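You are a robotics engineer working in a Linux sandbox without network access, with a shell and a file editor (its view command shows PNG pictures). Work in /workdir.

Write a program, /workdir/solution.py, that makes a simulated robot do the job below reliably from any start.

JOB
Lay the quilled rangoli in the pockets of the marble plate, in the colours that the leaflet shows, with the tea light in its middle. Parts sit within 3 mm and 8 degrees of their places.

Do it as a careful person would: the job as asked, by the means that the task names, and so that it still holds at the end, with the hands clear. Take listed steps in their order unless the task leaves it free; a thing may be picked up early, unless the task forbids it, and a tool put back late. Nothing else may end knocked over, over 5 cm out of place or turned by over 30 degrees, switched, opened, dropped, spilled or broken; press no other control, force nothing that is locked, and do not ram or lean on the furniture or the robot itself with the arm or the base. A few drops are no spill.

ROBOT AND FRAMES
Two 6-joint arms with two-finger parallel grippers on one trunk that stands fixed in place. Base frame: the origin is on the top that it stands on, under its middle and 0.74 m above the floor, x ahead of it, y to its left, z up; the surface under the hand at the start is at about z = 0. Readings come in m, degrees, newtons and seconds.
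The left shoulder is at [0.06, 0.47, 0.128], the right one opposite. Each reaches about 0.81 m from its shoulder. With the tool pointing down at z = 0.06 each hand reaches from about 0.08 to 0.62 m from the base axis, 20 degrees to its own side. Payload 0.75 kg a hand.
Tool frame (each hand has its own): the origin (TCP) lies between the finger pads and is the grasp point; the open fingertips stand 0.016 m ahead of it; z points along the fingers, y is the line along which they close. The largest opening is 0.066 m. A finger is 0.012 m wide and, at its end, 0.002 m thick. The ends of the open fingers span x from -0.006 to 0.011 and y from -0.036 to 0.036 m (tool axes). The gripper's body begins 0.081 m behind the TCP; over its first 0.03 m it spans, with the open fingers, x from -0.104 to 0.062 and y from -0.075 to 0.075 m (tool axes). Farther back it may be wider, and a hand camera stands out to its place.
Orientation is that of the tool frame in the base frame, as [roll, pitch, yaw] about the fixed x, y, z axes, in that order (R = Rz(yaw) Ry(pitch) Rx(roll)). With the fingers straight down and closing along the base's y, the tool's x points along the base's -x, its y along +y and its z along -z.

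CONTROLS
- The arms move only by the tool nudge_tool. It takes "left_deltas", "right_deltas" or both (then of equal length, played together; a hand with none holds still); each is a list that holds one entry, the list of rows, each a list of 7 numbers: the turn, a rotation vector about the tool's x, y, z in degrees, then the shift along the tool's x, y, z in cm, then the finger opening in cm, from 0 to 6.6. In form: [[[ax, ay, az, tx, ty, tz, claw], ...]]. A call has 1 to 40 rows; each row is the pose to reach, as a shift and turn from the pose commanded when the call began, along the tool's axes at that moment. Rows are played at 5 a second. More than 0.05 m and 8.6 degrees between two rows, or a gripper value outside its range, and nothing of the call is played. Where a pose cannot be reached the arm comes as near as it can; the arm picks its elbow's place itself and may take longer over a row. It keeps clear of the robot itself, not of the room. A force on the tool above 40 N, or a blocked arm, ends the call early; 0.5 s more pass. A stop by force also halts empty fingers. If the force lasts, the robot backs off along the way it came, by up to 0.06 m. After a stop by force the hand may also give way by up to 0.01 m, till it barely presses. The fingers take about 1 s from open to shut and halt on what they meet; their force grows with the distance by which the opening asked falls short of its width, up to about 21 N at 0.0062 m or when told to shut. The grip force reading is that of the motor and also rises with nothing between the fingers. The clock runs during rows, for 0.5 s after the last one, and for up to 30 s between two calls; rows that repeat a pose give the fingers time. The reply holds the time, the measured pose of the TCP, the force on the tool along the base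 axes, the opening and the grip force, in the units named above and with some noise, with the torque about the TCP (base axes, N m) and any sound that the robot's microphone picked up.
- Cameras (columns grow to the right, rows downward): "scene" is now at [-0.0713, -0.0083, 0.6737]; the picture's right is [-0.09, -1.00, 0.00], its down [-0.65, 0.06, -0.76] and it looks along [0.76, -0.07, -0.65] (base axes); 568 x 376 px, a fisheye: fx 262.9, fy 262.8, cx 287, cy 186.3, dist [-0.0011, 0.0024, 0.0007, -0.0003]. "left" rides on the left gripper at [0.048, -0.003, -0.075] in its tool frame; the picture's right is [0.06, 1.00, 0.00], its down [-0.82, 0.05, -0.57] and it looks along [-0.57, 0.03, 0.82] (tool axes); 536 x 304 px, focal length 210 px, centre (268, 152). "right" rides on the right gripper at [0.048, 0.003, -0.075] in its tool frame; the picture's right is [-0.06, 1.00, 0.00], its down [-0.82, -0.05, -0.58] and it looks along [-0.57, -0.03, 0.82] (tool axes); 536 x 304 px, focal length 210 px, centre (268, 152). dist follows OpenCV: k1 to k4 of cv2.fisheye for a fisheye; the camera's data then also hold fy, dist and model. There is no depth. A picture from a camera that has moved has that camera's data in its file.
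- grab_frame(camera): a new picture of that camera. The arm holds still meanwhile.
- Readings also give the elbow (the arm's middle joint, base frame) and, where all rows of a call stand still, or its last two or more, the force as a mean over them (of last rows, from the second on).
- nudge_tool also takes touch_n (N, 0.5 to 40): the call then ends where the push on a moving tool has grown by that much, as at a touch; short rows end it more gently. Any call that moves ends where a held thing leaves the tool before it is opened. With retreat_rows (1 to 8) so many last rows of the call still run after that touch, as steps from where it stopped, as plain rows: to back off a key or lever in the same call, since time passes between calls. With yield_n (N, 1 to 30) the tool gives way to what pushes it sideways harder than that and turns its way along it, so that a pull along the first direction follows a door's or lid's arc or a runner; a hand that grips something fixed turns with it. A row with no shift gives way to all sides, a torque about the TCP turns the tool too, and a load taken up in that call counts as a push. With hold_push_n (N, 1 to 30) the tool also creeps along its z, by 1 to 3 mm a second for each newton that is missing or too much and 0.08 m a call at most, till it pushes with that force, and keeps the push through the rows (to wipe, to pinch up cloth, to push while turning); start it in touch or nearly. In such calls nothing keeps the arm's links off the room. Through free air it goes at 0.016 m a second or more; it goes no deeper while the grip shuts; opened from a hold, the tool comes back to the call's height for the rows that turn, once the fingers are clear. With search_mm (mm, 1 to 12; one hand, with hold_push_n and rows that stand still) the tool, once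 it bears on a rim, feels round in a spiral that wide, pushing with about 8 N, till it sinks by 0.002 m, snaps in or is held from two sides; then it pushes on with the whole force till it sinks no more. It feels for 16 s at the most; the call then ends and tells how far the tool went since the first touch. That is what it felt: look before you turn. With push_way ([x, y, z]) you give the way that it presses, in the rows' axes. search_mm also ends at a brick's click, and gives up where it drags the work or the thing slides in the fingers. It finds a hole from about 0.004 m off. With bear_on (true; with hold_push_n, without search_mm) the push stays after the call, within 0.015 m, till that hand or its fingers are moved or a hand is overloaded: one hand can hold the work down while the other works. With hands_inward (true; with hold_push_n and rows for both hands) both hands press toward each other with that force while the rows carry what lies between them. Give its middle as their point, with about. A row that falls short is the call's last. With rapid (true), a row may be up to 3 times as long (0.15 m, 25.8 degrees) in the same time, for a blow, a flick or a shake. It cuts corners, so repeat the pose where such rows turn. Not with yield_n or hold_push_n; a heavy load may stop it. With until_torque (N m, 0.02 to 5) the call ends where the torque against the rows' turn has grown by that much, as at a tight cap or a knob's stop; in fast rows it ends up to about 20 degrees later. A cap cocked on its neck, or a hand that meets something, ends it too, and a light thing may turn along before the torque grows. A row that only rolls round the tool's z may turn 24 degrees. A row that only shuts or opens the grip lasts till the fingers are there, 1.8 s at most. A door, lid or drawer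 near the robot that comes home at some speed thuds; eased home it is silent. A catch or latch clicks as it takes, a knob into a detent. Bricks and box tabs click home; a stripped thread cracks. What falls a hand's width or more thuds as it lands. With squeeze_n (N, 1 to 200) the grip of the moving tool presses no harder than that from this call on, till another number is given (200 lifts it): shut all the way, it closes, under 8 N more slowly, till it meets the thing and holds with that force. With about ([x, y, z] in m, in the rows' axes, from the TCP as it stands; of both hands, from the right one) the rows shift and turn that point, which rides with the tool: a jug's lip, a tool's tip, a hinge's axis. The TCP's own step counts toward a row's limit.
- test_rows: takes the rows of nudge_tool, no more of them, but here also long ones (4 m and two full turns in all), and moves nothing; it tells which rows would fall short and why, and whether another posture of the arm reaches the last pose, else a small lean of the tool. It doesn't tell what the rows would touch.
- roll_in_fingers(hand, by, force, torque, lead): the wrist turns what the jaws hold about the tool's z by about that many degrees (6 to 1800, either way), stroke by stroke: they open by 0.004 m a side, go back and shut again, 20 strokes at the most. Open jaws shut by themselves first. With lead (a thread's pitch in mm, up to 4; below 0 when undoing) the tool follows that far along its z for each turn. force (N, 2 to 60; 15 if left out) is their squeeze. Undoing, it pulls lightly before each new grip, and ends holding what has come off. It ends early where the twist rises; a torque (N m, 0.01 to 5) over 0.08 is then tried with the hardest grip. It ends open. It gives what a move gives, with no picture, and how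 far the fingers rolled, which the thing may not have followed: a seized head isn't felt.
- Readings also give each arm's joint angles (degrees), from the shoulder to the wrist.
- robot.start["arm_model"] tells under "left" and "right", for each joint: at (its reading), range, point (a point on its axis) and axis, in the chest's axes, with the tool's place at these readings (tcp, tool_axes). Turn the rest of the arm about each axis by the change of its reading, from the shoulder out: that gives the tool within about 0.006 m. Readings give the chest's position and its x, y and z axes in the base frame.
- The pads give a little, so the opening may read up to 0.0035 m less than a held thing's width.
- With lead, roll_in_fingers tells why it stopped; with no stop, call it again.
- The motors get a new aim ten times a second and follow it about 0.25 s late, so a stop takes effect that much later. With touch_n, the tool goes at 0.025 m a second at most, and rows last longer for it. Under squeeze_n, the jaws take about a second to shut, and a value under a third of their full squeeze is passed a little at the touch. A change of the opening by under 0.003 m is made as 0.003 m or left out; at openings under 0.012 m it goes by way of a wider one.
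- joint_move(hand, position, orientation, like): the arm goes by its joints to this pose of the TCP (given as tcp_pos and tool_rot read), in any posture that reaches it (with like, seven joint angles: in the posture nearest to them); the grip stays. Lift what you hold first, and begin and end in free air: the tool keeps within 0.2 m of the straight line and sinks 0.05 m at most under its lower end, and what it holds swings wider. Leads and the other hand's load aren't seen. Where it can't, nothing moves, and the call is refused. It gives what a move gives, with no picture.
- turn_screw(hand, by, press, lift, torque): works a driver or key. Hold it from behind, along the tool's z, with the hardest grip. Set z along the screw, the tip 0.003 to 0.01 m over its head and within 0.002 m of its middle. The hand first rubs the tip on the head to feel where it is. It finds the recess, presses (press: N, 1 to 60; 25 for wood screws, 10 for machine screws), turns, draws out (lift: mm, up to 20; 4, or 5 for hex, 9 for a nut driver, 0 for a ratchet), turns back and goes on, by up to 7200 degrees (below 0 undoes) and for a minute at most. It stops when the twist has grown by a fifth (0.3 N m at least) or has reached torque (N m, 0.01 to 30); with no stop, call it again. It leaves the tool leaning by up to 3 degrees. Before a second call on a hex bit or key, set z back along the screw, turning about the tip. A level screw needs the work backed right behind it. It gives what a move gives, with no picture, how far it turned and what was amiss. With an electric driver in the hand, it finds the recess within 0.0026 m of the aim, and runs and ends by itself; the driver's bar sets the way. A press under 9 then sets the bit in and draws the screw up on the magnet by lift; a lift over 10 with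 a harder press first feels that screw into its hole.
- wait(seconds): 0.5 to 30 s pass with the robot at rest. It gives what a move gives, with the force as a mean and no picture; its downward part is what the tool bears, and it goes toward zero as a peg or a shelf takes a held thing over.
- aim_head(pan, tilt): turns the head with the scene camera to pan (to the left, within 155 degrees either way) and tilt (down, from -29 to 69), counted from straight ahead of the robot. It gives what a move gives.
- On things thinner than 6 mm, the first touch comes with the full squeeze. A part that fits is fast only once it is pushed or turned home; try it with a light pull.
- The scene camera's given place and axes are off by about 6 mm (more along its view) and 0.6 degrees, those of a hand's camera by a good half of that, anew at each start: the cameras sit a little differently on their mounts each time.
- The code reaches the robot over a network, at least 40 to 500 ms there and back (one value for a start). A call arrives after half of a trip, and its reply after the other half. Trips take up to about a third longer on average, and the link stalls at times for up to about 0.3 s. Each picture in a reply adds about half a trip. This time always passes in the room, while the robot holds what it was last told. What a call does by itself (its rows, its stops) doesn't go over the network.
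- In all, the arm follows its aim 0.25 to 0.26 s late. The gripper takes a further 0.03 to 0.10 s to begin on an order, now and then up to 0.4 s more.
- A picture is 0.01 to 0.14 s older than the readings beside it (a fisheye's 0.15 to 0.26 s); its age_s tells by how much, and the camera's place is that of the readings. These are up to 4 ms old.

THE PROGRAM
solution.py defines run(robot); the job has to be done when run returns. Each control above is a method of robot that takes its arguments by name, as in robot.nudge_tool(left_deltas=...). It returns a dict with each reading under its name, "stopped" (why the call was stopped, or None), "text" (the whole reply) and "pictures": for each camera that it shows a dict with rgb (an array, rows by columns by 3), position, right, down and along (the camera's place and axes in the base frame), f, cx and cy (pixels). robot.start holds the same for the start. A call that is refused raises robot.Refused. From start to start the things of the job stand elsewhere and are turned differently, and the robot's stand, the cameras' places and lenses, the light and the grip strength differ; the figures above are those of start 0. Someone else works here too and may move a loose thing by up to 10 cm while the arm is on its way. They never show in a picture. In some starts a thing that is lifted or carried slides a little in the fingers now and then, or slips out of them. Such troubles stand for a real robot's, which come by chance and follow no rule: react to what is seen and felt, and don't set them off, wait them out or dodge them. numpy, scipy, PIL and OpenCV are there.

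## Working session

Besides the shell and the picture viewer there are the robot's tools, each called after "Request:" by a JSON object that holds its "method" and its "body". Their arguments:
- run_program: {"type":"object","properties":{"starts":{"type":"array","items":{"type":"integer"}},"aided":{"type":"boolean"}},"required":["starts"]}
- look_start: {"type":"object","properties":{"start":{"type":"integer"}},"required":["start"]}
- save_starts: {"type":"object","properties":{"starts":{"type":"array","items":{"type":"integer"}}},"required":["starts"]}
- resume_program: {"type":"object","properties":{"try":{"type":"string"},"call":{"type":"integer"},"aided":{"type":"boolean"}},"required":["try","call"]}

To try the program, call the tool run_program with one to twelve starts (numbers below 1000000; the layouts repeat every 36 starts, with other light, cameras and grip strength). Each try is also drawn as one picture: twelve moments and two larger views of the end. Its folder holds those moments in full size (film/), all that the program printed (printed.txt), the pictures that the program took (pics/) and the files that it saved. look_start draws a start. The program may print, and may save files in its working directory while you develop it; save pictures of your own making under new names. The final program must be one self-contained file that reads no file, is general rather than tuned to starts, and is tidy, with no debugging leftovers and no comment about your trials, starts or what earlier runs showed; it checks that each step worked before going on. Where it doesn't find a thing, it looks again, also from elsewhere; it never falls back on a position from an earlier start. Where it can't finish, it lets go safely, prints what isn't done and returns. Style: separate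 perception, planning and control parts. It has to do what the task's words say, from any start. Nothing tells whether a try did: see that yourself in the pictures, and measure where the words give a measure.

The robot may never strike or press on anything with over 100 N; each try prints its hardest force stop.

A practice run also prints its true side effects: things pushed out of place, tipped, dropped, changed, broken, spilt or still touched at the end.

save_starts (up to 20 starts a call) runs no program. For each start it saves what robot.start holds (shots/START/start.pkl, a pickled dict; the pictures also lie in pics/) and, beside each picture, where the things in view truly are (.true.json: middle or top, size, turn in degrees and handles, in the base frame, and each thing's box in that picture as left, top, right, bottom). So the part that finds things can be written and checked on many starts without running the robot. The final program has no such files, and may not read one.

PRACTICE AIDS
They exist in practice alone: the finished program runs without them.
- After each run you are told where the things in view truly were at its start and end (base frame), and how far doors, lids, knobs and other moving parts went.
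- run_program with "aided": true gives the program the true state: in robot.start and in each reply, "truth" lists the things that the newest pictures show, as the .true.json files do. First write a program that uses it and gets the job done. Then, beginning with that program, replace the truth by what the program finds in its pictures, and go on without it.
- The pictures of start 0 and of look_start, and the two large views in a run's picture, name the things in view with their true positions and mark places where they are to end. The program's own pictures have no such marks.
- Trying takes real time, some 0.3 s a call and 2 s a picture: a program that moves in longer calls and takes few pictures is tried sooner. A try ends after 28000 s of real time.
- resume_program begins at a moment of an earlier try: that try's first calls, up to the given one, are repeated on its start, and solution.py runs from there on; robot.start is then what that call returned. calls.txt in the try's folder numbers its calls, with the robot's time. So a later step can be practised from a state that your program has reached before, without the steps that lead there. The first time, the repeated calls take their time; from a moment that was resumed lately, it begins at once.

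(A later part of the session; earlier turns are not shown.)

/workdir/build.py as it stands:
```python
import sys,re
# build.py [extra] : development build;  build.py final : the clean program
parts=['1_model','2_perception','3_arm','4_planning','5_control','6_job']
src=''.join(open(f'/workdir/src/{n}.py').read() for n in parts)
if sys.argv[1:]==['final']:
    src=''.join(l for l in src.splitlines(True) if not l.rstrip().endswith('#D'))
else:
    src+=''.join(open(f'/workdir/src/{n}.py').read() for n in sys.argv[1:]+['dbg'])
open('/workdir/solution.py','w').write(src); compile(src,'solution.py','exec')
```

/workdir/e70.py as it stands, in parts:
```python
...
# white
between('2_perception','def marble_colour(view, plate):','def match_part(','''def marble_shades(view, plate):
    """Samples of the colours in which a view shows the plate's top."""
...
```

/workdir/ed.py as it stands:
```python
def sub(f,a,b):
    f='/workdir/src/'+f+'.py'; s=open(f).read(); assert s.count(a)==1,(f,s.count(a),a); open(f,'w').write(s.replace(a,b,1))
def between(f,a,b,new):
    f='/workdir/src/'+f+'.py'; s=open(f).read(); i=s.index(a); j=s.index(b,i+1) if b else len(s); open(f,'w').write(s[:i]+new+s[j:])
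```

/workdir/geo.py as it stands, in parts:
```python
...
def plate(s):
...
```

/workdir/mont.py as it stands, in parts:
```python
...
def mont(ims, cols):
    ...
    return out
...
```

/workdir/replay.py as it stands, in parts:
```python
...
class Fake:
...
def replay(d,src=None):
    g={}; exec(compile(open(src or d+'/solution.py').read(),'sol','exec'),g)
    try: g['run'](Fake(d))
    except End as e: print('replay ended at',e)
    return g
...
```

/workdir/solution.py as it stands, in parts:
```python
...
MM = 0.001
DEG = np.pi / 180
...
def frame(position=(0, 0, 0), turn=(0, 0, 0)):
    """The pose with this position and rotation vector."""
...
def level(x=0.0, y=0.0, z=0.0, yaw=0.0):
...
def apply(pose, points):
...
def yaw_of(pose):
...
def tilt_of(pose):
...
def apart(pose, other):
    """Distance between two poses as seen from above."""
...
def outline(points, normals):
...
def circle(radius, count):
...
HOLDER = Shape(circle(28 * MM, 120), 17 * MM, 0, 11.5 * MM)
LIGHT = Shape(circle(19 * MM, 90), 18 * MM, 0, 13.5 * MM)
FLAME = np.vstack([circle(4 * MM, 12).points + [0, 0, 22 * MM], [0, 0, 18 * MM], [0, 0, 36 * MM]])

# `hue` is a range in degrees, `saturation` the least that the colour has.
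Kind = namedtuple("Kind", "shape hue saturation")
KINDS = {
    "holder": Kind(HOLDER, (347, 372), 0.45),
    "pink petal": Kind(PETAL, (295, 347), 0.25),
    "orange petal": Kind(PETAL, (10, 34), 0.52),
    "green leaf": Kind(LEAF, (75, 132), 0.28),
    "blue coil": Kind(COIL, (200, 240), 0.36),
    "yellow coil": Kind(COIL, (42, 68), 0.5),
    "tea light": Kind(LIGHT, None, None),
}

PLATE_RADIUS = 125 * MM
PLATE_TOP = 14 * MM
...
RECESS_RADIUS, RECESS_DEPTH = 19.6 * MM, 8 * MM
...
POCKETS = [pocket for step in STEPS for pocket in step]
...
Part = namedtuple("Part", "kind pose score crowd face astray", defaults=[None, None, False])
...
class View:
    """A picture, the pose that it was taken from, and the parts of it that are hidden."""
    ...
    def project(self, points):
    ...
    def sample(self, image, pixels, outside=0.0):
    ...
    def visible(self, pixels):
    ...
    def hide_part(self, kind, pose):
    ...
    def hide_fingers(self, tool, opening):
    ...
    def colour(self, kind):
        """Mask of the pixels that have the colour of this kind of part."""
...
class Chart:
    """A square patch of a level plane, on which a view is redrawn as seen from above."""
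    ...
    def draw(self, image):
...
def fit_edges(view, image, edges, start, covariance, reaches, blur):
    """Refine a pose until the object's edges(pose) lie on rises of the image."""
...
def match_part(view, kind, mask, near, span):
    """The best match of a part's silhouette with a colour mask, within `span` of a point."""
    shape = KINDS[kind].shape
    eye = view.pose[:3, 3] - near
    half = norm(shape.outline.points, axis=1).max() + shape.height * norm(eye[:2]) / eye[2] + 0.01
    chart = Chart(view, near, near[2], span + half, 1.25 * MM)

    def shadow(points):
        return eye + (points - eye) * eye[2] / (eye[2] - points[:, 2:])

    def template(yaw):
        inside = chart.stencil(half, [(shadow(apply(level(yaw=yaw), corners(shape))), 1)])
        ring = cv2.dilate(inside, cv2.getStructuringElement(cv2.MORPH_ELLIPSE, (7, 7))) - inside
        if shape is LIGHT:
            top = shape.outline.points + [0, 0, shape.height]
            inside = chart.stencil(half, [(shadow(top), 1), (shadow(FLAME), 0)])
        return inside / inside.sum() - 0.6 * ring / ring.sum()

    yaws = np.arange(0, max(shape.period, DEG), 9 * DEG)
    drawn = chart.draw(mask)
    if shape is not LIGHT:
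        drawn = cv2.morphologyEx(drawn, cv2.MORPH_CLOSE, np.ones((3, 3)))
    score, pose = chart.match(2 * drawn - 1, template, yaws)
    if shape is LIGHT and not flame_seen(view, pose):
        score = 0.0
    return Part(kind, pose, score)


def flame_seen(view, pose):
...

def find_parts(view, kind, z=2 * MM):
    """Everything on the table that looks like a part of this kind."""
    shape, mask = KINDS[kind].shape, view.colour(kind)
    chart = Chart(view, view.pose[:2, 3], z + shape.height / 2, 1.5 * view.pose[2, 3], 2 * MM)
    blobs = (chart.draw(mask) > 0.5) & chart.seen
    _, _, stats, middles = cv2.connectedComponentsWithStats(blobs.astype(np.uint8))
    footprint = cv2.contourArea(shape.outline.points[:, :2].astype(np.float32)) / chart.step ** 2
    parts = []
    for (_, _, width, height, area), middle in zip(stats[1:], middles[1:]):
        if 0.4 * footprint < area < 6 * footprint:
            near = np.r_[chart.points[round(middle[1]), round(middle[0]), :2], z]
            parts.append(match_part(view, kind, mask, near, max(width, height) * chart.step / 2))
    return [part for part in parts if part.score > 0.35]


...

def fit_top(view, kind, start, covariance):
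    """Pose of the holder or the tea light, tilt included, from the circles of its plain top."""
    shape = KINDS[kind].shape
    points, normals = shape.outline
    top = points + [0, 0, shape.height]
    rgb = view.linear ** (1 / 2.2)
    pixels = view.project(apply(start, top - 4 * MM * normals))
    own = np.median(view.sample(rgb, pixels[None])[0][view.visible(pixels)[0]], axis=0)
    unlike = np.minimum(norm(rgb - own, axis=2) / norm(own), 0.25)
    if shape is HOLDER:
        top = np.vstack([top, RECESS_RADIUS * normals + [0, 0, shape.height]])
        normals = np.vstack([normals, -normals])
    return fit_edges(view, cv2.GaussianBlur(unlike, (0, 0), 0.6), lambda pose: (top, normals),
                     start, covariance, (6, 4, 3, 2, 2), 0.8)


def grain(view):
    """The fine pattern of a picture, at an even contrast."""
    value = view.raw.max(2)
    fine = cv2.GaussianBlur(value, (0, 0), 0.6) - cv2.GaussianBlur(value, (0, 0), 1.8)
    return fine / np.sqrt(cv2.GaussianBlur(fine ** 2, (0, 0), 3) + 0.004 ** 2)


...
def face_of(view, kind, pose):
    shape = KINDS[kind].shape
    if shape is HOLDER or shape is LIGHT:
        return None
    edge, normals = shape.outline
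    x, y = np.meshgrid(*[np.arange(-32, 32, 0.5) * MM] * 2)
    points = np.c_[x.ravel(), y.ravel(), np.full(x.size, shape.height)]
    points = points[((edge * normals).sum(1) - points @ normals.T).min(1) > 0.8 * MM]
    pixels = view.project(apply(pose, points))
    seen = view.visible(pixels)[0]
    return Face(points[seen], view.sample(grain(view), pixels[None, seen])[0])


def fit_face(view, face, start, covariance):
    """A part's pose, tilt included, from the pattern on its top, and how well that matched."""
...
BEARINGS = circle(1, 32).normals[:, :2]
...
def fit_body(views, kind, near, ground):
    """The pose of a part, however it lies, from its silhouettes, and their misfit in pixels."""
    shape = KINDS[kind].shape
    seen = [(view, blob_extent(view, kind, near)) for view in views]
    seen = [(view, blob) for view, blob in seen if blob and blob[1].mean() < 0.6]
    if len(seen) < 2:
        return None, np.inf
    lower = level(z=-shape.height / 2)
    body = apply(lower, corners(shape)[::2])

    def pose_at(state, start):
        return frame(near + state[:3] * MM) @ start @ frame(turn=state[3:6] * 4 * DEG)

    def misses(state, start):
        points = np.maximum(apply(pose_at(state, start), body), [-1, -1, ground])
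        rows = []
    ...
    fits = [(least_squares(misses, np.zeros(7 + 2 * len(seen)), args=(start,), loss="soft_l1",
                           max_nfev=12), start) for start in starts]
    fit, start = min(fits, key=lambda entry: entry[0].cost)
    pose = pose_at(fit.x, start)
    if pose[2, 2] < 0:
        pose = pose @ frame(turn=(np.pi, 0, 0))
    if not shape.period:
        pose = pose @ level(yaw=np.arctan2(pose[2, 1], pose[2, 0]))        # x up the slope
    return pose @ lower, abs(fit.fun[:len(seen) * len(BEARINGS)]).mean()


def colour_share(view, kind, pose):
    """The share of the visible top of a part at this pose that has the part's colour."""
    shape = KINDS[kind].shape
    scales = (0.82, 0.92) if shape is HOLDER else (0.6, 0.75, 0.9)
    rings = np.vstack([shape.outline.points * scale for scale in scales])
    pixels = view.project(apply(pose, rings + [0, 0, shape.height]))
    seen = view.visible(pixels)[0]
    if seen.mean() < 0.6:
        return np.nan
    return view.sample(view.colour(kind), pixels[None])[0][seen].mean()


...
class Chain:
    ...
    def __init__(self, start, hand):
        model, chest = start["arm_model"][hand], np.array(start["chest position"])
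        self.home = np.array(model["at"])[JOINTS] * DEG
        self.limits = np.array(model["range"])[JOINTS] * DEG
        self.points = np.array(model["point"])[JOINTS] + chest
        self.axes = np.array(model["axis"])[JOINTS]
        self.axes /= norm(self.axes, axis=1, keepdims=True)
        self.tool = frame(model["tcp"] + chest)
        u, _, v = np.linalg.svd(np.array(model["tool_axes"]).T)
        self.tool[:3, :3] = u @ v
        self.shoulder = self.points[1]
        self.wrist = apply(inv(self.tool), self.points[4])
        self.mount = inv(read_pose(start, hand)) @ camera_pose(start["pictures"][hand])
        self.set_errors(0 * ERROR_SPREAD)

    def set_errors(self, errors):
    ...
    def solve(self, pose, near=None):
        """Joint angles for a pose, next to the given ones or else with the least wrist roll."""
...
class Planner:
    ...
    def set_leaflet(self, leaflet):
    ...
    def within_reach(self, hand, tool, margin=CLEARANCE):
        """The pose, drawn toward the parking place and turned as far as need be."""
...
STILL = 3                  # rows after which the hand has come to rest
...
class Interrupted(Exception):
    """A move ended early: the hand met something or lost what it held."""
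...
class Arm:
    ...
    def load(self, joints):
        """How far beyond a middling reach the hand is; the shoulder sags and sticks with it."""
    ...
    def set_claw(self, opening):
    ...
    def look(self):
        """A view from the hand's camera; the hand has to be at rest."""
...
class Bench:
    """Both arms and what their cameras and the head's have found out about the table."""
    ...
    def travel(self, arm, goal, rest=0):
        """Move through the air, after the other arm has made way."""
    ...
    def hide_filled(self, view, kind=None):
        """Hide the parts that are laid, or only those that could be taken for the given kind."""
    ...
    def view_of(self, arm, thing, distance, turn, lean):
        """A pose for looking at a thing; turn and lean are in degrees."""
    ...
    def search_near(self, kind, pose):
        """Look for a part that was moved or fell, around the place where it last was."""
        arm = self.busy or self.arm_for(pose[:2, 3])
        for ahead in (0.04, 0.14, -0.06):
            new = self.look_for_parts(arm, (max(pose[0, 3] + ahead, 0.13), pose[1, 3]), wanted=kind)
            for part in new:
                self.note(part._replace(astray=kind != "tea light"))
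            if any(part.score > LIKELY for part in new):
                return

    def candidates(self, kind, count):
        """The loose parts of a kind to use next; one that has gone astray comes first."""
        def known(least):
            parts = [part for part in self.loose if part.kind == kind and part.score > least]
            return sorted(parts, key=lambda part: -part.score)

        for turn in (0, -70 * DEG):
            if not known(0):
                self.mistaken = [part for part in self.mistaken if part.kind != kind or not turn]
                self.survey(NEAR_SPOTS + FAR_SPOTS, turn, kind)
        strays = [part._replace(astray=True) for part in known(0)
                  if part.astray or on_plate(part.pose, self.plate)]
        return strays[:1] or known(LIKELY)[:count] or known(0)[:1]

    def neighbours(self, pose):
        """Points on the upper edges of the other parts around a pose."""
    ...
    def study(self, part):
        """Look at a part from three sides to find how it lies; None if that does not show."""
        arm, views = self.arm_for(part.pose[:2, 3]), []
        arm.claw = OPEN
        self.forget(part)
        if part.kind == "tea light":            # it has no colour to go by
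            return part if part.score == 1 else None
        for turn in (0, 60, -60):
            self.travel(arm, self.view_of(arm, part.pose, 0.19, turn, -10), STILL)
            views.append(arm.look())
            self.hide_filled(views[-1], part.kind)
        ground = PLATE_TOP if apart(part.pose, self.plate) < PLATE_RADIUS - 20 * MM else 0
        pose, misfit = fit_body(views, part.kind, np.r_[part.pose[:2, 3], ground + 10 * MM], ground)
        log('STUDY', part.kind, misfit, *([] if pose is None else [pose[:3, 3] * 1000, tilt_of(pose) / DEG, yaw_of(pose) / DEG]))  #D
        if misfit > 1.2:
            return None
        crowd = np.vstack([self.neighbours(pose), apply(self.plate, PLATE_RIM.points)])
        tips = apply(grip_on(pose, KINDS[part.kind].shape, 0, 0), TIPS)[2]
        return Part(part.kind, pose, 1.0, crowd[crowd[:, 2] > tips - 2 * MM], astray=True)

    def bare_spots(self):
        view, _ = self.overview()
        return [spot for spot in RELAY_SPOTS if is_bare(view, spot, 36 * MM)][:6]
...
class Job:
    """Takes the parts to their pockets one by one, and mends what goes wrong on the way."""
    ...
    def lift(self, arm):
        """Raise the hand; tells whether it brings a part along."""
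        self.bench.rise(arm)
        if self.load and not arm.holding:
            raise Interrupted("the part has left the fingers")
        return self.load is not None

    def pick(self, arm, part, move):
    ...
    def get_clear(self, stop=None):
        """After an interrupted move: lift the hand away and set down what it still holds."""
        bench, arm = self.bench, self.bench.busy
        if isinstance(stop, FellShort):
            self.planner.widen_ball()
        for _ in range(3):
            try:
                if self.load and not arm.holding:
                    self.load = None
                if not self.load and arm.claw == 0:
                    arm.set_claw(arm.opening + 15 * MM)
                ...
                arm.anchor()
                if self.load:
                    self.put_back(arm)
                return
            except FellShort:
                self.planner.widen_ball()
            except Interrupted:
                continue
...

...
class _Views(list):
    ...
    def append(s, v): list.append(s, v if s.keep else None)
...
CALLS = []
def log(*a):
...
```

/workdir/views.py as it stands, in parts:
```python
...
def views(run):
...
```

```bash
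cd /workdir; cat > e72.py <<'E'
from ed import *
sub('1_model','''FLAME = np.vstack([circle(4 * MM, 12).points + [0, 0, 22 * MM], [0, 0, 18 * MM], [0, 0, 36 * MM]])
''','''FLAME = np.vstack([circle(4 * MM, 12).points + [0, 0, 22 * MM], [0, 0, 18 * MM], [0, 0, 36 * MM]])
FLAME_MIDDLE = np.array([0, 0, 24 * MM])
''')
sub('1_model','''    "tea light": Kind(LIGHT, None, None),
''','''    "tea light": Kind(LIGHT, None, None),
    "flame": Kind(None, (15, 55), 0.25),
''')
between('2_perception','''    if shape is LIGHT and not flame_seen(view, pose):''','''def find_parts''','''    if shape is LIGHT and colour_at(view, "flame", apply(pose, [FLAME_MIDDLE])) < 0.5:
        score = 0.0
    return Part(kind, pose, score)


def colour_at(view, kind, points):
    """The share of some points that show in the colour of this kind."""
    return view.sample(view.colour(kind), view.project(points)[None]).mean()


def find_flames(view):
    """Where small amber spots show amid white, taken to be as high as a flame over the table."""
    chart = Chart(view, view.pose[:2, 3], FLAME_MIDDLE[2], 1.5 * view.pose[2, 3], 1.5 * MM)
    amber = chart.draw(view.colour("flame")) > 0.5
    _, _, stats, middles = cv2.connectedComponentsWithStats(amber.astype(np.uint8))
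    spots = chart.points[0, 0] + np.pad(middles, ((0, 0), (0, 1))) * chart.step
    widths = np.sqrt(stats[:, cv2.CC_STAT_AREA]) * chart.step
    around = circle(11 * MM, 24).points + [0, 0, LIGHT.height] - FLAME_MIDDLE
    return [spot for spot in spots[(4 * MM < widths) & (widths < 13 * MM)]
            if colour_at(view, "tea light", spot + around) > 0.72]


''')
sub('2_perception','''    return [part for part in parts if part.score > 0.35]
''','''    if shape is LIGHT:                           # on the marble, only its flame stands out
        parts += [Part(kind, level(*spot[:2], z), 0.5) for spot in find_flames(view)]
    return [part for part in parts if part.score > 0.35]
''')
between('2_perception','def fit_top','def grain','''def top_contrast(view, shape, pose):
    """An image of how unlike the plain top of the holder or the tea light each pixel is."""
    points, normals = shape.outline
    rgb = view.linear ** (1 / 2.2)
    pixels = view.project(apply(pose, points - 4 * MM * normals + [0, 0, shape.height]))
    own = np.median(view.sample(rgb, pixels[None])[0][view.visible(pixels)[0]], axis=0)
    return cv2.GaussianBlur(np.minimum(norm(rgb - own, axis=2) / norm(own), 0.25), (0, 0), 0.6)


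def fit_top(view, kind, start, covariance):
    """Pose of the holder or the tea light, tilt included, from the circles of its plain top."""
    shape = KINDS[kind].shape
    points, normals = shape.outline
    top = points + [0, 0, shape.height]
    if shape is HOLDER:
        top = np.vstack([top, RECESS_RADIUS * normals + [0, 0, shape.height]])
        normals = np.vstack([normals, -normals])
    return fit_edges(view, top_contrast(view, shape, start), lambda pose: (top, normals),
                     start, covariance, (6, 4, 3, 2, 2), 0.8)


''')
sub('2_perception','''    """The pose of a part, however it lies, from its silhouettes, and their misfit in pixels."""''',
'''    """The pose of a part, however it lies, from its silhouettes; None if they do not fit."""''')
sub('2_perception','''        return None, np.inf
    lower''','''        return None
    lower''')
sub('2_perception','''    return pose @ lower, abs(fit.fun[:len(seen) * len(BEARINGS)]).mean()
''','''    log('  misfit', abs(fit.fun[:len(seen) * len(BEARINGS)]).mean())  #D
    return pose @ lower if abs(fit.fun[:len(seen) * len(BEARINGS)]).mean() < 1.2 else None


def triangulate(eyes, marks):
    """The point nearest to the rays from some eyes through their marks, and the widest miss."""
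    across = [np.eye(3) - np.outer(way, way) / (way @ way) for way in np.subtract(marks, eyes)]
    point = np.linalg.solve(sum(across), sum(a @ eye for a, eye in zip(across, eyes)))
    return point, max(norm(a @ (point - eye)) for a, eye in zip(across, eyes))


def fit_light(views, near):
    """The tea light's pose, however it leans, from its flame and its top; None if not seen."""
    flames = [sorted(find_flames(view), key=lambda spot: norm(spot - near)) for view in views]
    seen = [(view.pose[:3, 3], spots[0]) for view, spots in zip(views, flames)
            if spots and norm(spots[0] - near) < 55 * MM]
    if len(seen) < 2:
        return None
    flame, miss = triangulate(*zip(*seen))
    images = [top_contrast(view, LIGHT, frame(flame - FLAME_MIDDLE)) for view in views]
    edges = np.array([circle(radius * MM, 48).points + [0, 0, LIGHT.height] for radius in (17, 21)])

    def contrast(pose):
        inner, outer = sum(view.sample(image, view.project(apply(pose, edges))).mean(1)
                           for view, image in zip(views, images)) / len(views)
        return outer - inner

    pose = max((level(*flame, yaw) @ frame(turn=(0, -tilt, 0)) @ frame(-FLAME_MIDDLE)
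                for yaw in np.arange(0, 360, 15) * DEG for tilt in np.arange(0, 75, 5) * DEG),
               key=contrast)
    log('  flame', len(seen), miss * 1000, contrast(pose))  #D
    return pose if miss < 3 * MM and contrast(pose) > 0.05 else None
''')
sub('2_perception','''    seen = view.visible(pixels)[0]
    if seen.mean() < 0.6:
        return np.nan
    return view.sample(view.colour(kind), pixels[None])[0][seen].mean()
''','''    seen = view.visible(view.project(points))[0]
    return colour_at(view, kind, points[seen]) if seen.mean() > 0.6 else np.nan
''')
sub('2_perception','''    pixels = view.project(apply(pose, rings + [0, 0, shape.height]))
''','''    points = apply(pose, rings + [0, 0, shape.height])
''')
between('6_job','''        if part.kind == "tea light":            # it has no colour''','''        crowd = np.vstack([self.neighbours(pose), apply(self.plate''','''        for turn in (0, 60, -60):
            self.travel(arm, self.view_of(arm, part.pose, 0.19, turn, -10), STILL)
            views.append(arm.look())
        ground = PLATE_TOP if apart(part.pose, self.plate) < PLATE_RADIUS - 20 * MM else 0
        near = np.r_[part.pose[:2, 3], ground + 10 * MM]
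        if part.kind == "tea light":
            pose = fit_light(views, near)
        else:
            for view in views:
                self.hide_filled(view, part.kind)
            pose = fit_body(views, part.kind, near, ground)
        log('STUDY', part.kind, *([] if pose is None else [pose[:3, 3] * 1000, tilt_of(pose) / DEG, yaw_of(pose) / DEG]))  #D
        if pose is None:
            return None
''')
sub('6_job','part._replace(astray=kind != "tea light")','part._replace(astray=True)')
sub('6_job','''                if self.load and not arm.holding:
                    self.load = None
                if not self.load and arm.claw == 0:
''','''                if self.load:
                    arm.set_claw(0)             # fingers that have lost it need time to meet
                    self.load = self.load if arm.holding else None
                if not self.load and arm.claw == 0:
''')
E
python3 e72.py; cat > mkstate.py <<'E'
import sys,pickle,base64,numpy as np
from replay import Fake,End
d,n='runs/'+sys.argv[1],int(sys.argv[2])
g={}; exec(compile(open(d+'/solution.py').read(),'sol','exec'),g)
type(g['VIEWS']).append=lambda s,v:list.append(s,None)
J=[]; o=g['Job'].__init__
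def init(s,r): o(s,r); J.append(s)
g['Job'].__init__=init
F=Fake(d); F.calls=F.calls[:n]
try: g['run'](F)
except End: pass
b=J[0].bench
st=dict(start={k:({h:{a:(x if a!='rgb' else None) for a,x in p.items()} for h,p in v.items()} if k=='pictures' else v) for k,v in F.start.items()},
 errors={h:c.errors for h,c in b.chains.items()},plate=b.plate,leaflet=b.planner.leaflet,filled=[g['POCKETS'].index(p) for p in b.filled],
 loose=[(p.kind,p.pose,p.score) for p in b.loose],busy=b.busy and b.busy.hand,
 arms={h:dict(white=a.white,claw=a.claw,readings=a.readings,opening=a.opening,aim=a.aim,sag=a.sag) for h,a in b.arms.items()})
print(st['filled'],[(k,p[:2,3]) for k,p,s in st['loose']],st['busy'])
open('src/state.py','w').write(f'''
import pickle as _p, base64 as _b
_S = _p.loads(_b.b64decode({base64.b64encode(pickle.dumps(st))!r}))
_init = Bench.__init__
def init(self, robot):
    robot.start = _S['start']; _init(self, robot)
    for h, a in self.arms.items():
        a.chain.set_errors(_S['errors'][h]); a.__dict__.update(_S['arms'][h])
    self.plate = _S['plate']; self.planner.set_leaflet(_S['leaflet']); self.filled = [POCKETS[i] for i in _S['filled']]
    self.loose = [Part(*p) for p in _S['loose']]; self.busy = self.arms.get(_S['busy'])
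Bench.__init__ = init
Bench.prepare = lambda self: None
_survey = Bench.survey
Bench.survey = lambda self, spots, *a: _survey(self, spots, *a) if a else None
''')
E
cat > src/exp7.py <<'E'

_place, _study = Job.place, Bench.study
DROPS = ['plate', 'rim', 'plate', 'way', 'plate', 'rim', 'holder', 'plate']


class Enough(BaseException): pass


_do = Job.do
def do(self):
    try: _do(self)
    except Enough: pass
Job.do = do
_tr = Job.transfer
def tr(self, *a):
    if len(CALLS) > 500: raise Enough
    return _tr(self, *a)
Job.transfer = tr


def place(self, arm, pocket):
    if DROPS and pocket.kind == 'tea light':
        where = DROPS.pop(0)
        rng = np.random.default_rng([len(DROPS), int(abs(self.bench.plate[0, 3]) * 1e4)])
        c, now = self.bench.plate[:2, 3], (arm.pose @ self.load.held)[:2, 3]
        way = (now - c) / norm(now - c)
        way = level(yaw=rng.uniform(-0.7, 0.7))[:2, :2] @ way
        r = {'rim': PLATE_RADIUS + rng.uniform(-8, 9) * MM, 'plate': rng.uniform(0.04, 0.115), 'holder': rng.uniform(0.008, 0.03), 'way': rng.uniform(0.14, 0.2)}[where]
        goal = level(*(c + r * way - now)) @ arm.pose
        self.bench.travel(arm, self.planner.within_reach(arm.hand, goal), STILL)
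        log('DROP', where, r * 1000, (arm.pose @ self.load.held)[:3, 3] * 1000)
        arm.set_claw(arm.opening + 6 * MM)
        arm.claw = 0
        raise Interrupted('dropped on purpose')
    return _place(self, arm, pocket)


def study(self, part):
    r = _study(self, part)
    c = [c for c in CALLS if c[0] == 'grab_frame'][-1]
    for t in c[2].get('truth', []):
        if 'light' in t['name']:
            log('TRUE', t, 'mid', None if r is None else apply(r.pose, [0, 0, 0.018]) * 1000)
    return r


Job.place, Bench.study = place, study
E
cat /tmp/bash_jobs.1000/574d2592d850/stdout; ls v/tr | wc -l
```

```text
26
```

```bash
cd /workdir; ls v/tr | wc -l; ps aux | grep t56 | head -3; free -m
```

```text
31
agent    16998  0.0  0.0   3528  2396 ?        S    00:42   0:00 xargs -n1 -P1 python3 t56.py
agent    17253  0.0  0.0   4320  2640 ?        S    01:01   0:00 grep t56
               total        used        free      shared  buff/cache   available
Mem:            3984        1042        1966          13        1220        2942
Swap:              0           0           0
```

```bash
cd /workdir; python3 mkstate.py 028_start76 566 && python3 build.py state exp7; cat > t72.py <<'E'
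import glob,pickle,sys,numpy as np,cv2
g={}; exec(open('solution.py').read().split('import pickle as _p')[0].split('import resource')[0],g)
g['log']=lambda *a:None
globals().update(g)
R=[]
for fn in sorted(glob.glob('v/tr/*.pkl')):
    T,S,start=pickle.load(open(fn,'rb'))
    for t in T:
        for r in t:
            if r['what']=='inspect' and r['pose'] is not None:
                R.append(dict(run=fn[5:-4],**r))
    if '84' in fn:
        for t in T:
            for r in t:
                if r['what']=='inspect' and r['view']['n']==115:
                    R.append(dict(r,run=fn[5:-4],pose=level(.3692,.37146,.004)))
print(len(R)); pickle.dump(R,open('v/insp.pkl','wb'))
E
python3 t72.py
```

```text
[0, 2, 3, 1, 4, 5, 6, 8, 9, 11, 10, 12, 7, 14, 15, 13, 16, 18, 17] [('yellow coil', array([ 0.22, -0.66])), ('yellow coil', array([ 0.26, -0.61]))] right
1469
```

Request:
{"method": "resume_program", "body": {"try": "028_start76", "call": 566, "aided": true}}

```text
start 76: the program ran to its end; ended at 1921 s after 537 calls; force stops 0; side effects: none; picture: runs/029_start76/film.png
truly, at the start (base frame, m): marble rangoli plate middle [0.292, -0.102, 0.007], turned -96.0 degrees; large quilled petal middle [0.302, 0.159, 0.012], turned -41.0 degrees; large quilled leaf middle [0.237, 0.247, 0.012], turned -103.0 degrees; large quilled coil middle [0.335, 0.364, 0.008], turned 119.0 degrees; large quilled petal middle [0.224, 0.109, 0.012], turned -93.0 degrees; large quilled leaf middle [0.396, 0.185, 0.012], turned -93.0 degrees; large quilled coil middle [0.301, 0.286, 0.012], turned -159.0 degrees; large quilled petal middle [0.217, 0.359, 0.008], turned 60.0 degrees; large quilled leaf middle [0.396, 0.261, 0.012], turned 83.0 degrees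; large quilled coil middle [0.246, 0.158, 0.012], turned 103.0 degrees; large quilled petal middle [0.281, -0.319, 0.012], turned 101.0 degrees; large quilled leaf middle [0.224, -0.395, 0.012], turned -80.0 degrees; large quilled coil middle [0.281, -0.471, 0.012], turned -90.0 degrees; large quilled petal middle [0.224, -0.319, 0.012], turned 95.0 degrees; large quilled leaf middle [0.281, -0.395, 0.012], turned -88.0 degrees; large quilled coil middle [0.224, -0.471, 0.012], turned -96.0 degrees
truly, at the end (base frame, m): marble rangoli plate middle [0.292, -0.102, 0.007], turned -96.0 degrees; large quilled petal middle [0.35, -0.108, 0.017], turned -6.0 degrees; large quilled leaf middle [0.219, -0.048, 0.017], turned -36.0 degrees; large quilled coil middle [0.392, -0.113, 0.017], turned -91.0 degrees; large quilled petal middle [0.316, -0.156, 0.017], turned -66.0 degrees; large quilled leaf middle [0.374, -0.066, 0.017], turned -156.0 degrees; large quilled coil middle [0.352, -0.02, 0.017], turned 130.0 degrees; large quilled petal middle [0.268, -0.048, 0.017], turned 114.0 degrees; large quilled leaf middle [0.302, -0.013, 0.017], turned 84.0 degrees; large quilled coil middle [0.251, -0.009, 0.017], turned 97.0 degrees; large quilled petal middle [0.327, -0.055, 0.017], turned 54.0 degrees; large quilled leaf middle [0.365, -0.154, 0.017], turned -36.0 degrees; large quilled coil middle [0.333, -0.195, 0.017], turned -1.0 degrees; large quilled petal middle [0.257, -0.15, 0.017], turned -126.0 degrees; large quilled leaf middle [0.21, -0.139, 0.017], turned -157.0 degrees; large quilled coil middle [0.233, -0.184, 0.017], turned -42.0 degrees
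Not laid: tea light
cpu 153 calls 537 views 210 MB 328
```

```bash
cd /workdir; grep -E "DROP|STUDY|TRUE|flame|RELAY|grip|==|CHECK|INTERR|inspect" runs/029_start76/trace.txt | cut -c1-330 | head -70
```

```text
[2|v0] == tea light [ 418.84 -595.37    2.  ] pocket 19 right 0.00 0.00 
[4|v1] inspect tea light 0.93 88 0.98 -0.16 [ 419.29 -596.86   -0.      0.      0.05   -0.  ]
[6|v2] inspect tea light 0.90 85 0.94 -0.13 [ 419.55 -597.09    0.33   -0.05    0.06   -0.  ]
[12|v2] grip 36.70 [ 1.19  1.03 -0.07 -0.32  0.24 -0.39]
[14|v2] DROP plate 80.76 [ 330.67 -172.83   55.71]
[15|v2] INTERRUPTED dropped on purpose 42.70 [ 332.05 -174.19   81.32]
[25|v5] == tea light [ 327.86 -171.32    2.  ] pocket 19 right 0.01 0.00 astray
[31|v8]   flame 3 0.38 0.19034056
[31|v8] STUDY tea light [ 329.13 -174.85   26.27] 5.00 -120.00
[35|v9] RELAY right 0.02 180.00 0.00
[40|v9] grip 36.70 [ 0.78  0.74  0.87 -0.08  0.13 -0.3 ]
[47|v9] == tea light [ 125. -120.    0.] pocket 19 right 0.01 0.00 
[49|v10] inspect tea light 0.88 90 1.00 -0.17 [ 124.71 -116.06   -0.     -0.01    0.03   -0.  ]
[51|v11] inspect tea light 0.87 88 0.98 -0.40 [ 124.6  -116.      0.07   -0.03    0.05    0.  ]
[55|v11] grip 36.70 [-0.17  0.11  0.   -0.11  0.03  0.01]
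[57|v11] DROP rim 129.76 [ 196.14 -184.83   53.89]
[58|v11] INTERRUPTED dropped on purpose 42.70 [ 196.61 -181.84   79.75]
[68|v14] == tea light [ 188.08 -196.65    2.  ] pocket 19 right 0.00 0.00 astray
[74|v17]   flame 3 0.35 0.1095173
[74|v17] STUDY tea light [ 198.68 -183.69   14.71] 45.00 45.00
[78|v18] RELAY right 0.03 0.00 0.00
[83|v18] grip 36.70 [ 0.05  0.53  0.13 -0.07 -0.17  0.27]
[90|v18] == tea light [ 125. -120.    0.] pocket 19 right 0.01 0.00 
[92|v19] inspect tea light 0.90 90 1.00 -0.17 [ 118.42 -111.34    0.01   -0.06    0.02   -0.  ]
[94|v20] inspect tea light 0.88 90 1.00 -0.33 [ 118.44 -111.15    0.12   -0.05    0.03   -0.  ]
[98|v20] grip 36.70 [ 0.21 -0.19  0.22  0.09  0.02  0.13]
[100|v20] DROP plate 49.93 [ 257.07 -130.44   56.33]
[101|v20] INTERRUPTED dropped on purpose 42.70 [ 257.89 -128.41   81.75]
[111|v23] == tea light [ 257.74 -121.41    2.  ] pocket 19 right 0.00 0.00 astray
[117|v26]   flame 2 0.13 0.15963258
[117|v26] STUDY tea light [ 258.12 -129.51   23.86] 25.00 -60.00
[121|v27] RELAY right 0.17 180.00 0.00
[127|v27] grip 36.70 [ 0.12  0.71  0.45 -0.14 -0.   -0.54]
[135|v27] == tea light [ 125. -120.    0.] pocket 19 right 0.01 0.00 
[137|v28] inspect tea light 0.90 90 1.00 -0.24 [ 125.25 -120.4    -0.01   -0.03    0.03   -0.  ]
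[139|v29] inspect tea light 0.87 90 1.00 -0.36 [ 125.11 -120.24    0.18   -0.03    0.02   -0.  ]
[144|v29] grip 36.70 [ 0.04  0.47  0.22  0.06 -0.1   0.36]
[146|v29] DROP way 194.87 [ 117.23 -178.72   56.19]
[147|v29] INTERRUPTED dropped on purpose 42.70 [ 117.24 -175.61   81.79]
[153|v30] == tea light [ 118.36 -187.9     2.  ] pocket 19 right 0.01 0.00 astray
[159|v33]   flame 3 0.54 0.22041154
[159|v33] STUDY tea light [ 117.53 -188.83    1.74] 5.00 -105.00
[159|v33] == tea light [ 117.53 -188.83    1.74] pocket 19 right 0.00 0.00 
[161|v34] inspect tea light 0.90 90 1.00 -0.30 [ 118.22 -186.45   -0.     -0.04   -0.02 -105.  ]
[163|v35] inspect tea light 0.87 90 1.00 -0.30 [ 118.21 -186.41    0.05   -0.06   -0.06 -105.  ]
[166|v35] grip 36.70 [ 1.07 -0.56  0.82  0.09 -0.   -0.14]
[168|v35] DROP plate 48.64 [ 254.14 -126.01   56.99]
[169|v35] INTERRUPTED dropped on purpose 42.70 [ 254.71 -124.06   81.67]
[179|v38] == tea light [ 254.97 -121.37    2.  ] pocket 19 right 0.00 0.00 astray
[185|v41] STUDY tea light
[230|v63] == tea light [ 585.28 -266.66    2.  ] pocket 19 None inf 0.00 
[234|v64] RELAY None inf 0.00 0.00
[324|v108] == tea light [ 257.83 -119.16    2.  ] pocket 19 right 0.00 0.00 astray
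[331|v111] STUDY tea light
[331|v111] == tea light [259.6  642.64   2.  ] pocket 19 left 3.86 -15.00 
[334|v112] inspect tea light 0.00 3 0.12 0.80 [231.78 611.53   0.02  -0.     0.     0.  ]
[334|v112] == tea light [259.6  642.64   2.  ] pocket 19 left 3.86 -15.00 astray
[340|v115] STUDY tea light
[385|v137] == tea light [ 585.17 -266.89    2.  ] pocket 19 None inf 0.00 
[389|v138] RELAY None inf 0.00 0.00
[479|v182] == tea light [ 257.79 -118.93    2.  ] pocket 19 right 0.00 0.00 astray
[486|v185] STUDY tea light
```

```bash
cd /workdir; ls runs/029_start76/pics | head -8; cat > t73.py <<'E'
import pickle,sys,cv2,numpy as np
from mont import mont
st,calls=pickle.load(open(f'runs/{sys.argv[1]}/log.pkl','rb'))
G=[c for c in calls if c[0]=='grab_frame']
ims=[]
for v in map(int,sys.argv[2].split(',')):
    p=list(G[v][2]['pictures'].values())[0]
    im=np.ascontiguousarray(p['rgb'][20:170,193:343,::-1]); im=cv2.resize(im,None,fx=2,fy=2,interpolation=cv2.INTER_CUBIC)
    cv2.putText(im,str(v),(2,12),0,.5,(0,255,255),1); ims.append(im)
    print(v,[{k:t[k] for k in t if k in('name','centre','tilt')} for t in G[v][2].get('truth',[]) if not any(w in t['name'] for w in ('quilled','plate'))])
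cv2.imwrite('v/a.png',mont(ims,6))
E
python3 t73.py 029_start76 6,7,8,15,16,17,24,25,26,39,40,41 | cut -c1-400
```

```text
1000_right.json
1000_right.png
1002_right.json
1002_right.png
1004_right.json
1004_right.png
1006_right.json
1006_right.png
6 []
7 []
8 []
15 []
16 []
17 []
24 []
25 []
26 []
39 []
40 []
41 []
```

View /workdir/v/a.png

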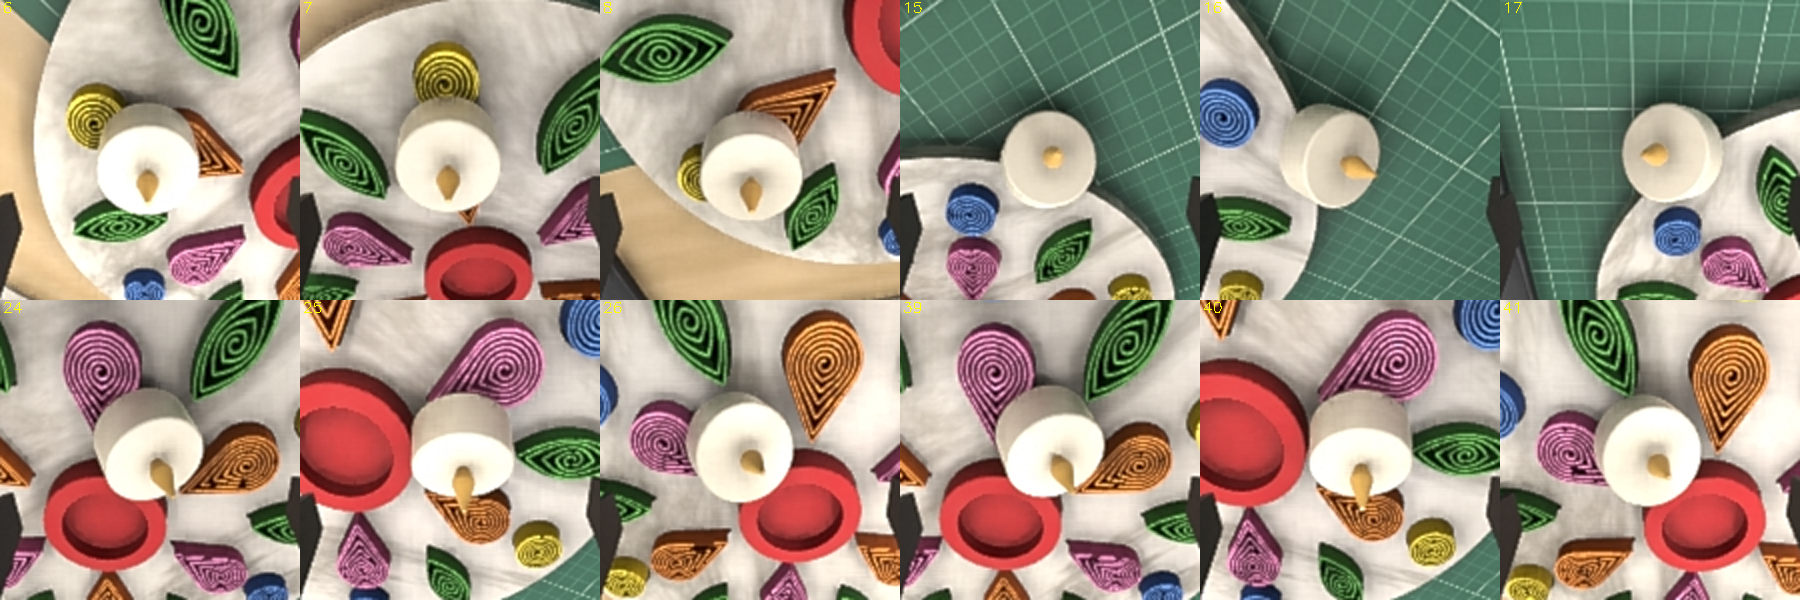

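```bash
cd /workdir; cat > t74.py <<'E'
import glob,pickle,sys,numpy as np,cv2
g={}; exec(open('solution.py').read().split('import pickle as _p')[0].split('import resource')[0],g)
g['log']=lambda *a:None
globals().update(g)
np.set_printoptions(precision=2,suppress=True,linewidth=200)
R=pickle.load(open('v/insp.pkl','rb'))
from collections import defaultdict
D=defaultdict(list)
for r in R:
    v=View(r['view'],r['view']['pose'],r['white']); k=r['kind']; sh=KINDS[k].shape
    if k=='tea light':
        pts=FLAME_MIDDLE+circle(1.5*MM,12).points; k='flame'
    else:
        pts=np.vstack([sh.outline.points*s for s in ((0.8,0.9) if k=='holder' else (0.3,0.45,0.6,0.75,0.85))])+[0,0,sh.height]
    px=v.project(apply(r['pose'],pts)).round().astype(int)
    h=v.hsv[np.clip(px[:,1],0,303),np.clip(px[:,0],0,535)]
    hue=h[:,0]
    if k=='holder': hue=(hue+180)%360+180
    sc=np.nan if k=='flame' else match_part(v,k,v.colour(k),r['pose'][:3,3],5*MM).score
    D[k].append([*np.percentile(hue,(10,50,90)),*np.percentile(h[:,1],(10,50)),np.percentile(h[:,2],10),sc,r['run'],r['hand']])
for k,L in D.items():
    a=np.array([l[:7] for l in L],float)
    print(k,len(L),KINDS[k][1:]); 
    for q in (0,2,50,98,100): print('  ',q,np.percentile(a,q,axis=0))
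    print('   worst',[(L[i][7],L[i][8],round(a[i,6],2)) for i in np.argsort(a[:,6])[:6]])
E
python3 t74.py
```

```text
holder 67 ((347, 372), 0.45)
   0 [356.67 357.42 357.75   0.63   0.65   0.35   0.77]
   2 [356.91 357.47 357.89   0.64   0.66   0.38   0.81]
   50 [357.47 357.94 358.45   0.67   0.69   0.52   0.96]
   98 [358.59 359.06 359.54   0.7    0.72   0.72   0.97]
   100 [358.74 359.17 359.72   0.71   0.73   0.82   0.97]
   worst [('022_start52', 'right', np.float64(0.77)), ('024_start53', 'right', np.float64(0.78)), ('025_start58', 'right', np.float64(0.88)), ('025_start62', 'right', np.float64(0.9)), ('024_start46', 'right', np.float64(0.92)), ('025_start56', 'right', np.float64(0.92))]
pink petal 225 ((295, 347), 0.25)
   0 [312.34 315.73 317.29   0.27   0.33   0.11   0.73]
   2 [318.24 320.2  322.17   0.3    0.36   0.16   0.8 ]
   50 [321.5  323.5  326.33   0.36   0.4    0.3    0.89]
   98 [325.49 328.83 334.99   0.39   0.44   0.46   0.94]
   100 [328.78 330.95 339.82   0.39   0.49   0.49   0.96]
   worst [('024_start51', 'left', np.float64(0.73)), ('024_start51', 'left', np.float64(0.76)), ('024_start51', 'left', np.float64(0.78)), ('028_start79', 'left', np.float64(0.78)), ('025_start56', 'left', np.float64(0.8)), ('025_start56', 'left', np.float64(0.81))]
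orange petal 219 ((10, 34), 0.52)
   0 [ 9.91 17.66 22.5   0.44  0.51  0.11  0.7 ]
   2 [11.16 19.91 23.08  0.48  0.57  0.15  0.75]
   50 [22.95 26.34 27.5   0.59  0.66  0.33  0.85]
   98 [27.46 29.78 32.77  0.64  0.7   0.48  0.9 ]
   100 [28.58 30.3  35.23  0.64  0.72  0.54  0.92]
   worst [('025_start58', 'right', np.float64(0.7)), ('025_start60', 'right', np.float64(0.7)), ('025_start60', 'right', np.float64(0.72)), ('025_start60', 'right', np.float64(0.74)), ('025_start60', 'right', np.float64(0.75)), ('028_start84', 'left', np.float64(0.76))]
green leaf 471 ((75, 132), 0.28)
   0 [ 98.21 107.44 111.9    0.25   0.31   0.04   0.72]
   2 [104.56 110.79 113.5    0.3    0.38   0.05   0.78]
   50 [112.39 114.46 116.78   0.39   0.47   0.12   0.86]
   98 [116.83 119.06 122.14   0.43   0.53   0.24   0.92]
   100 [118.6  119.74 126.6    0.45   0.55   0.28   0.94]
   worst [('028_start84', 'left', np.float64(0.72)), ('028_start84', 'left', np.float64(0.76)), ('028_start84', 'left', np.float64(0.76)), ('024_start55', 'left', np.float64(0.77)), ('028_start73', 'right', np.float64(0.77)), ('028_start84', 'left', np.float64(0.77))]
blue coil 210 ((200, 240), 0.36)
   0 [214.87 216.2  216.7    0.41   0.47   0.15   0.7 ]
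   2 [216.81 217.62 218.34   0.46   0.53   0.18   0.72]
   50 [218.08 218.87 219.76   0.53   0.58   0.35   0.9 ]
   98 [220.87 223.62 228.8    0.56   0.62   0.53   0.95]
   100 [221.12 224.19 229.66   0.57   0.63   0.57   0.95]
   worst [('028_start78', 'left', np.float64(0.7)), ('028_start78', 'left', np.float64(0.7)), ('028_start79', 'left', np.float64(0.7)), ('024_start54', 'left', np.float64(0.72)), ('028_start84', 'left', np.float64(0.72)), ('025_start62', 'left', np.float64(0.72))]
yellow coil 217 ((42, 68), 0.5)
   0 [42.17 49.09 50.67  0.39  0.47  0.16  0.37]
   2 [47.21 50.14 51.82  0.45  0.53  0.2   0.69]
   50 [52.23 53.15 54.01  0.57  0.64  0.4   0.82]
   98 [59.36 59.88 60.29  0.63  0.7   0.56  0.91]
   100 [59.46 60.01 60.89  0.66  0.71  0.63  0.95]
   worst [('028_start84', 'left', np.float64(0.37)), ('025_start60', 'right', np.float64(0.69)), ('025_start60', 'right', np.float64(0.69)), ('025_start60', 'right', np.float64(0.69)), ('025_start60', 'right', np.float64(0.69)), ('025_start60', 'right', np.float64(0.69))]
flame 60 ((15, 55), 0.25)
   0 [33.73 34.62 35.16  0.5   0.51  0.3    nan]
   2 [33.89 34.76 35.27  0.5   0.52  0.32   nan]
   50 [35.73 36.41 37.17  0.55  0.56  0.48   nan]
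   98 [37.2  38.11 38.73  0.59  0.6   0.7    nan]
   100 [37.4  38.33 38.96  0.59  0.6   0.8    nan]
   worst [('028_start76', 'right', np.float64(nan)), ('025_start65', 'right', np.float64(nan)), ('025_start67', 'right', np.float64(nan)), ('025_start67', 'right', np.float64(nan)), ('025_start70', 'right', np.float64(nan)), ('025_start70', 'right', np.float64(nan))]
```

```bash
cd /workdir; cat > t75.py <<'E'
import glob,pickle,sys,numpy as np,cv2
g={}; exec(open('solution.py').read().split('import pickle as _p')[0].split('import resource')[0],g)
g['log']=lambda *a:None
globals().update(g)
np.set_printoptions(precision=2,suppress=True,linewidth=200)
R=pickle.load(open('v/insp.pkl','rb'))
from collections import defaultdict
D=defaultdict(list)
for r in R:
    v=View(r['view'],r['view']['pose'],r['white']); k=r['kind']; sh=KINDS[k].shape
    pts=np.vstack([sh.outline.points+sh.outline.normals*d*MM for d in (3,6,10)])
    v.hide_part(k,r['pose']); v.hide_fingers(r['tool'],r['opening'])
    px=v.project(apply(r['pose'],pts)); px=px[v.visible(px)[0]].round().astype(int)
    h=v.hsv[np.clip(px[:,1],0,303),np.clip(px[:,0],0,535)]
    g_='tray' if r['pose'][2,3]>.002 else 'wood' if np.median(h[:,0])<80 else 'mat'
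    D[g_].append([*np.percentile(h[:,0],(10,50,90)),*np.percentile(h[:,1],(50,90)),np.percentile(h[:,2],10),r['run'],r['hand'],k])
for k,L in D.items():
    a=np.array([l[:6] for l in L],float)
    print(k,len(L)); 
    for q in (0,2,50,98,100): print('  ',q,np.percentile(a,q,axis=0))
    for c in (1,3): print('   worst',[(*L[i][6:],round(float(a[i,1])),round(float(a[i,3]),2)) for i in np.argsort(-a[:,c])[:40:5]])
E
python3 t75.py
```

```text
tray 1198
   0 [33.8  36.67 50.06  0.02  0.04  0.04]
   2 [ 45.21  52.31 204.82   0.06   0.07   0.1 ]
   50 [213.53 219.16 225.35   0.1    0.11   0.22]
   98 [224.09 232.66 251.86   0.17   0.26   0.38]
   100 [231.1  252.19 274.68   0.23   0.32   0.53]
   worst [('025_start67', 'right', 'holder', 252, 0.03), ('025_start67', 'right', 'holder', 241, 0.03), ('024_start53', 'left', 'pink petal', 237, 0.09), ('028_start73', 'right', 'pink petal', 235, 0.1), ('028_start79', 'right', 'pink petal', 233, 0.1), ('025_start63', 'right', 'pink petal', 233, 0.1), ('028_start78', 'right', 'pink petal', 232, 0.1), ('028_start74', 'right', 'orange petal', 232, 0.04)]
   worst [('025_start60', 'right', 'yellow coil', 47, 0.23), ('024_start49', 'left', 'blue coil', 37, 0.22), ('025_start60', 'right', 'yellow coil', 50, 0.21), ('025_start60', 'right', 'yellow coil', 50, 0.2), ('025_start60', 'right', 'yellow coil', 51, 0.18), ('025_start60', 'right', 'yellow coil', 54, 0.17), ('025_start60', 'right', 'green leaf', 200, 0.16), ('024_start46', 'right', 'blue coil', 219, 0.16)]
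wood 234
   0 [27.92 30.48 32.6   0.25  0.27  0.1 ]
   2 [29.98 32.09 34.67  0.25  0.28  0.13]
   50 [34.41 35.9  37.51  0.29  0.32  0.38]
   98 [ 36.49  37.77 221.8    0.36   0.4    0.62]
   100 [ 38.47  39.28 233.14   0.41   0.45   0.7 ]
   worst [('025_start70', 'right', 'green leaf', 39, 0.3), ('024_start46', 'right', 'green leaf', 38, 0.32), ('025_start64', 'right', 'green leaf', 38, 0.32), ('025_start64', 'left', 'green leaf', 37, 0.27), ('028_start72', 'left', 'green leaf', 37, 0.27), ('028_start81', 'left', 'green leaf', 37, 0.27), ('022_start47', 'left', 'green leaf', 37, 0.28), ('028_start72', 'left', 'green leaf', 37, 0.28)]
   worst [('025_start67', 'right', 'yellow coil', 35, 0.41), ('028_start80', 'right', 'tea light', 35, 0.35), ('024_start54', 'right', 'yellow coil', 36, 0.34), ('028_start76', 'left', 'pink petal', 32, 0.34), ('024_start49', 'right', 'green leaf', 37, 0.33), ('025_start65', 'right', 'green leaf', 37, 0.33), ('028_start77', 'right', 'tea light', 35, 0.33), ('024_start51', 'left', 'pink petal', 31, 0.32)]
mat 37
   0 [145.78 157.01 158.93   0.32   0.34   0.11]
   2 [152.21 157.23 159.     0.32   0.34   0.15]
   50 [156.62 158.91 161.13   0.37   0.41   0.28]
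   98 [162.91 163.78 165.01   0.46   0.5    0.36]
   100 [162.93 164.02 165.16   0.46   0.51   0.36]
   worst [('028_start76', 'right', 'blue coil', 164, 0.35), ('028_start76', 'right', 'green leaf', 162, 0.33), ('022_start69', 'left', 'green leaf', 161, 0.37), ('028_start84', 'left', 'green leaf', 159, 0.43), ('028_start84', 'left', 'green leaf', 159, 0.43), ('028_start84', 'left', 'green leaf', 159, 0.46), ('028_start71', 'left', 'orange petal', 158, 0.33), ('022_start39', 'left', 'yellow coil', 157, 0.38)]
   worst [('028_start84', 'left', 'green leaf', 159, 0.46), ('028_start84', 'left', 'green leaf', 159, 0.43), ('024_start53', 'left', 'green leaf', 158, 0.4), ('022_start39', 'left', 'yellow coil', 157, 0.38), ('022_start69', 'left', 'green leaf', 161, 0.36), ('028_start76', 'right', 'blue coil', 164, 0.35), ('028_start76', 'right', 'green leaf', 162, 0.33), ('028_start76', 'right', 'pink petal', 164, 0.32)]
```

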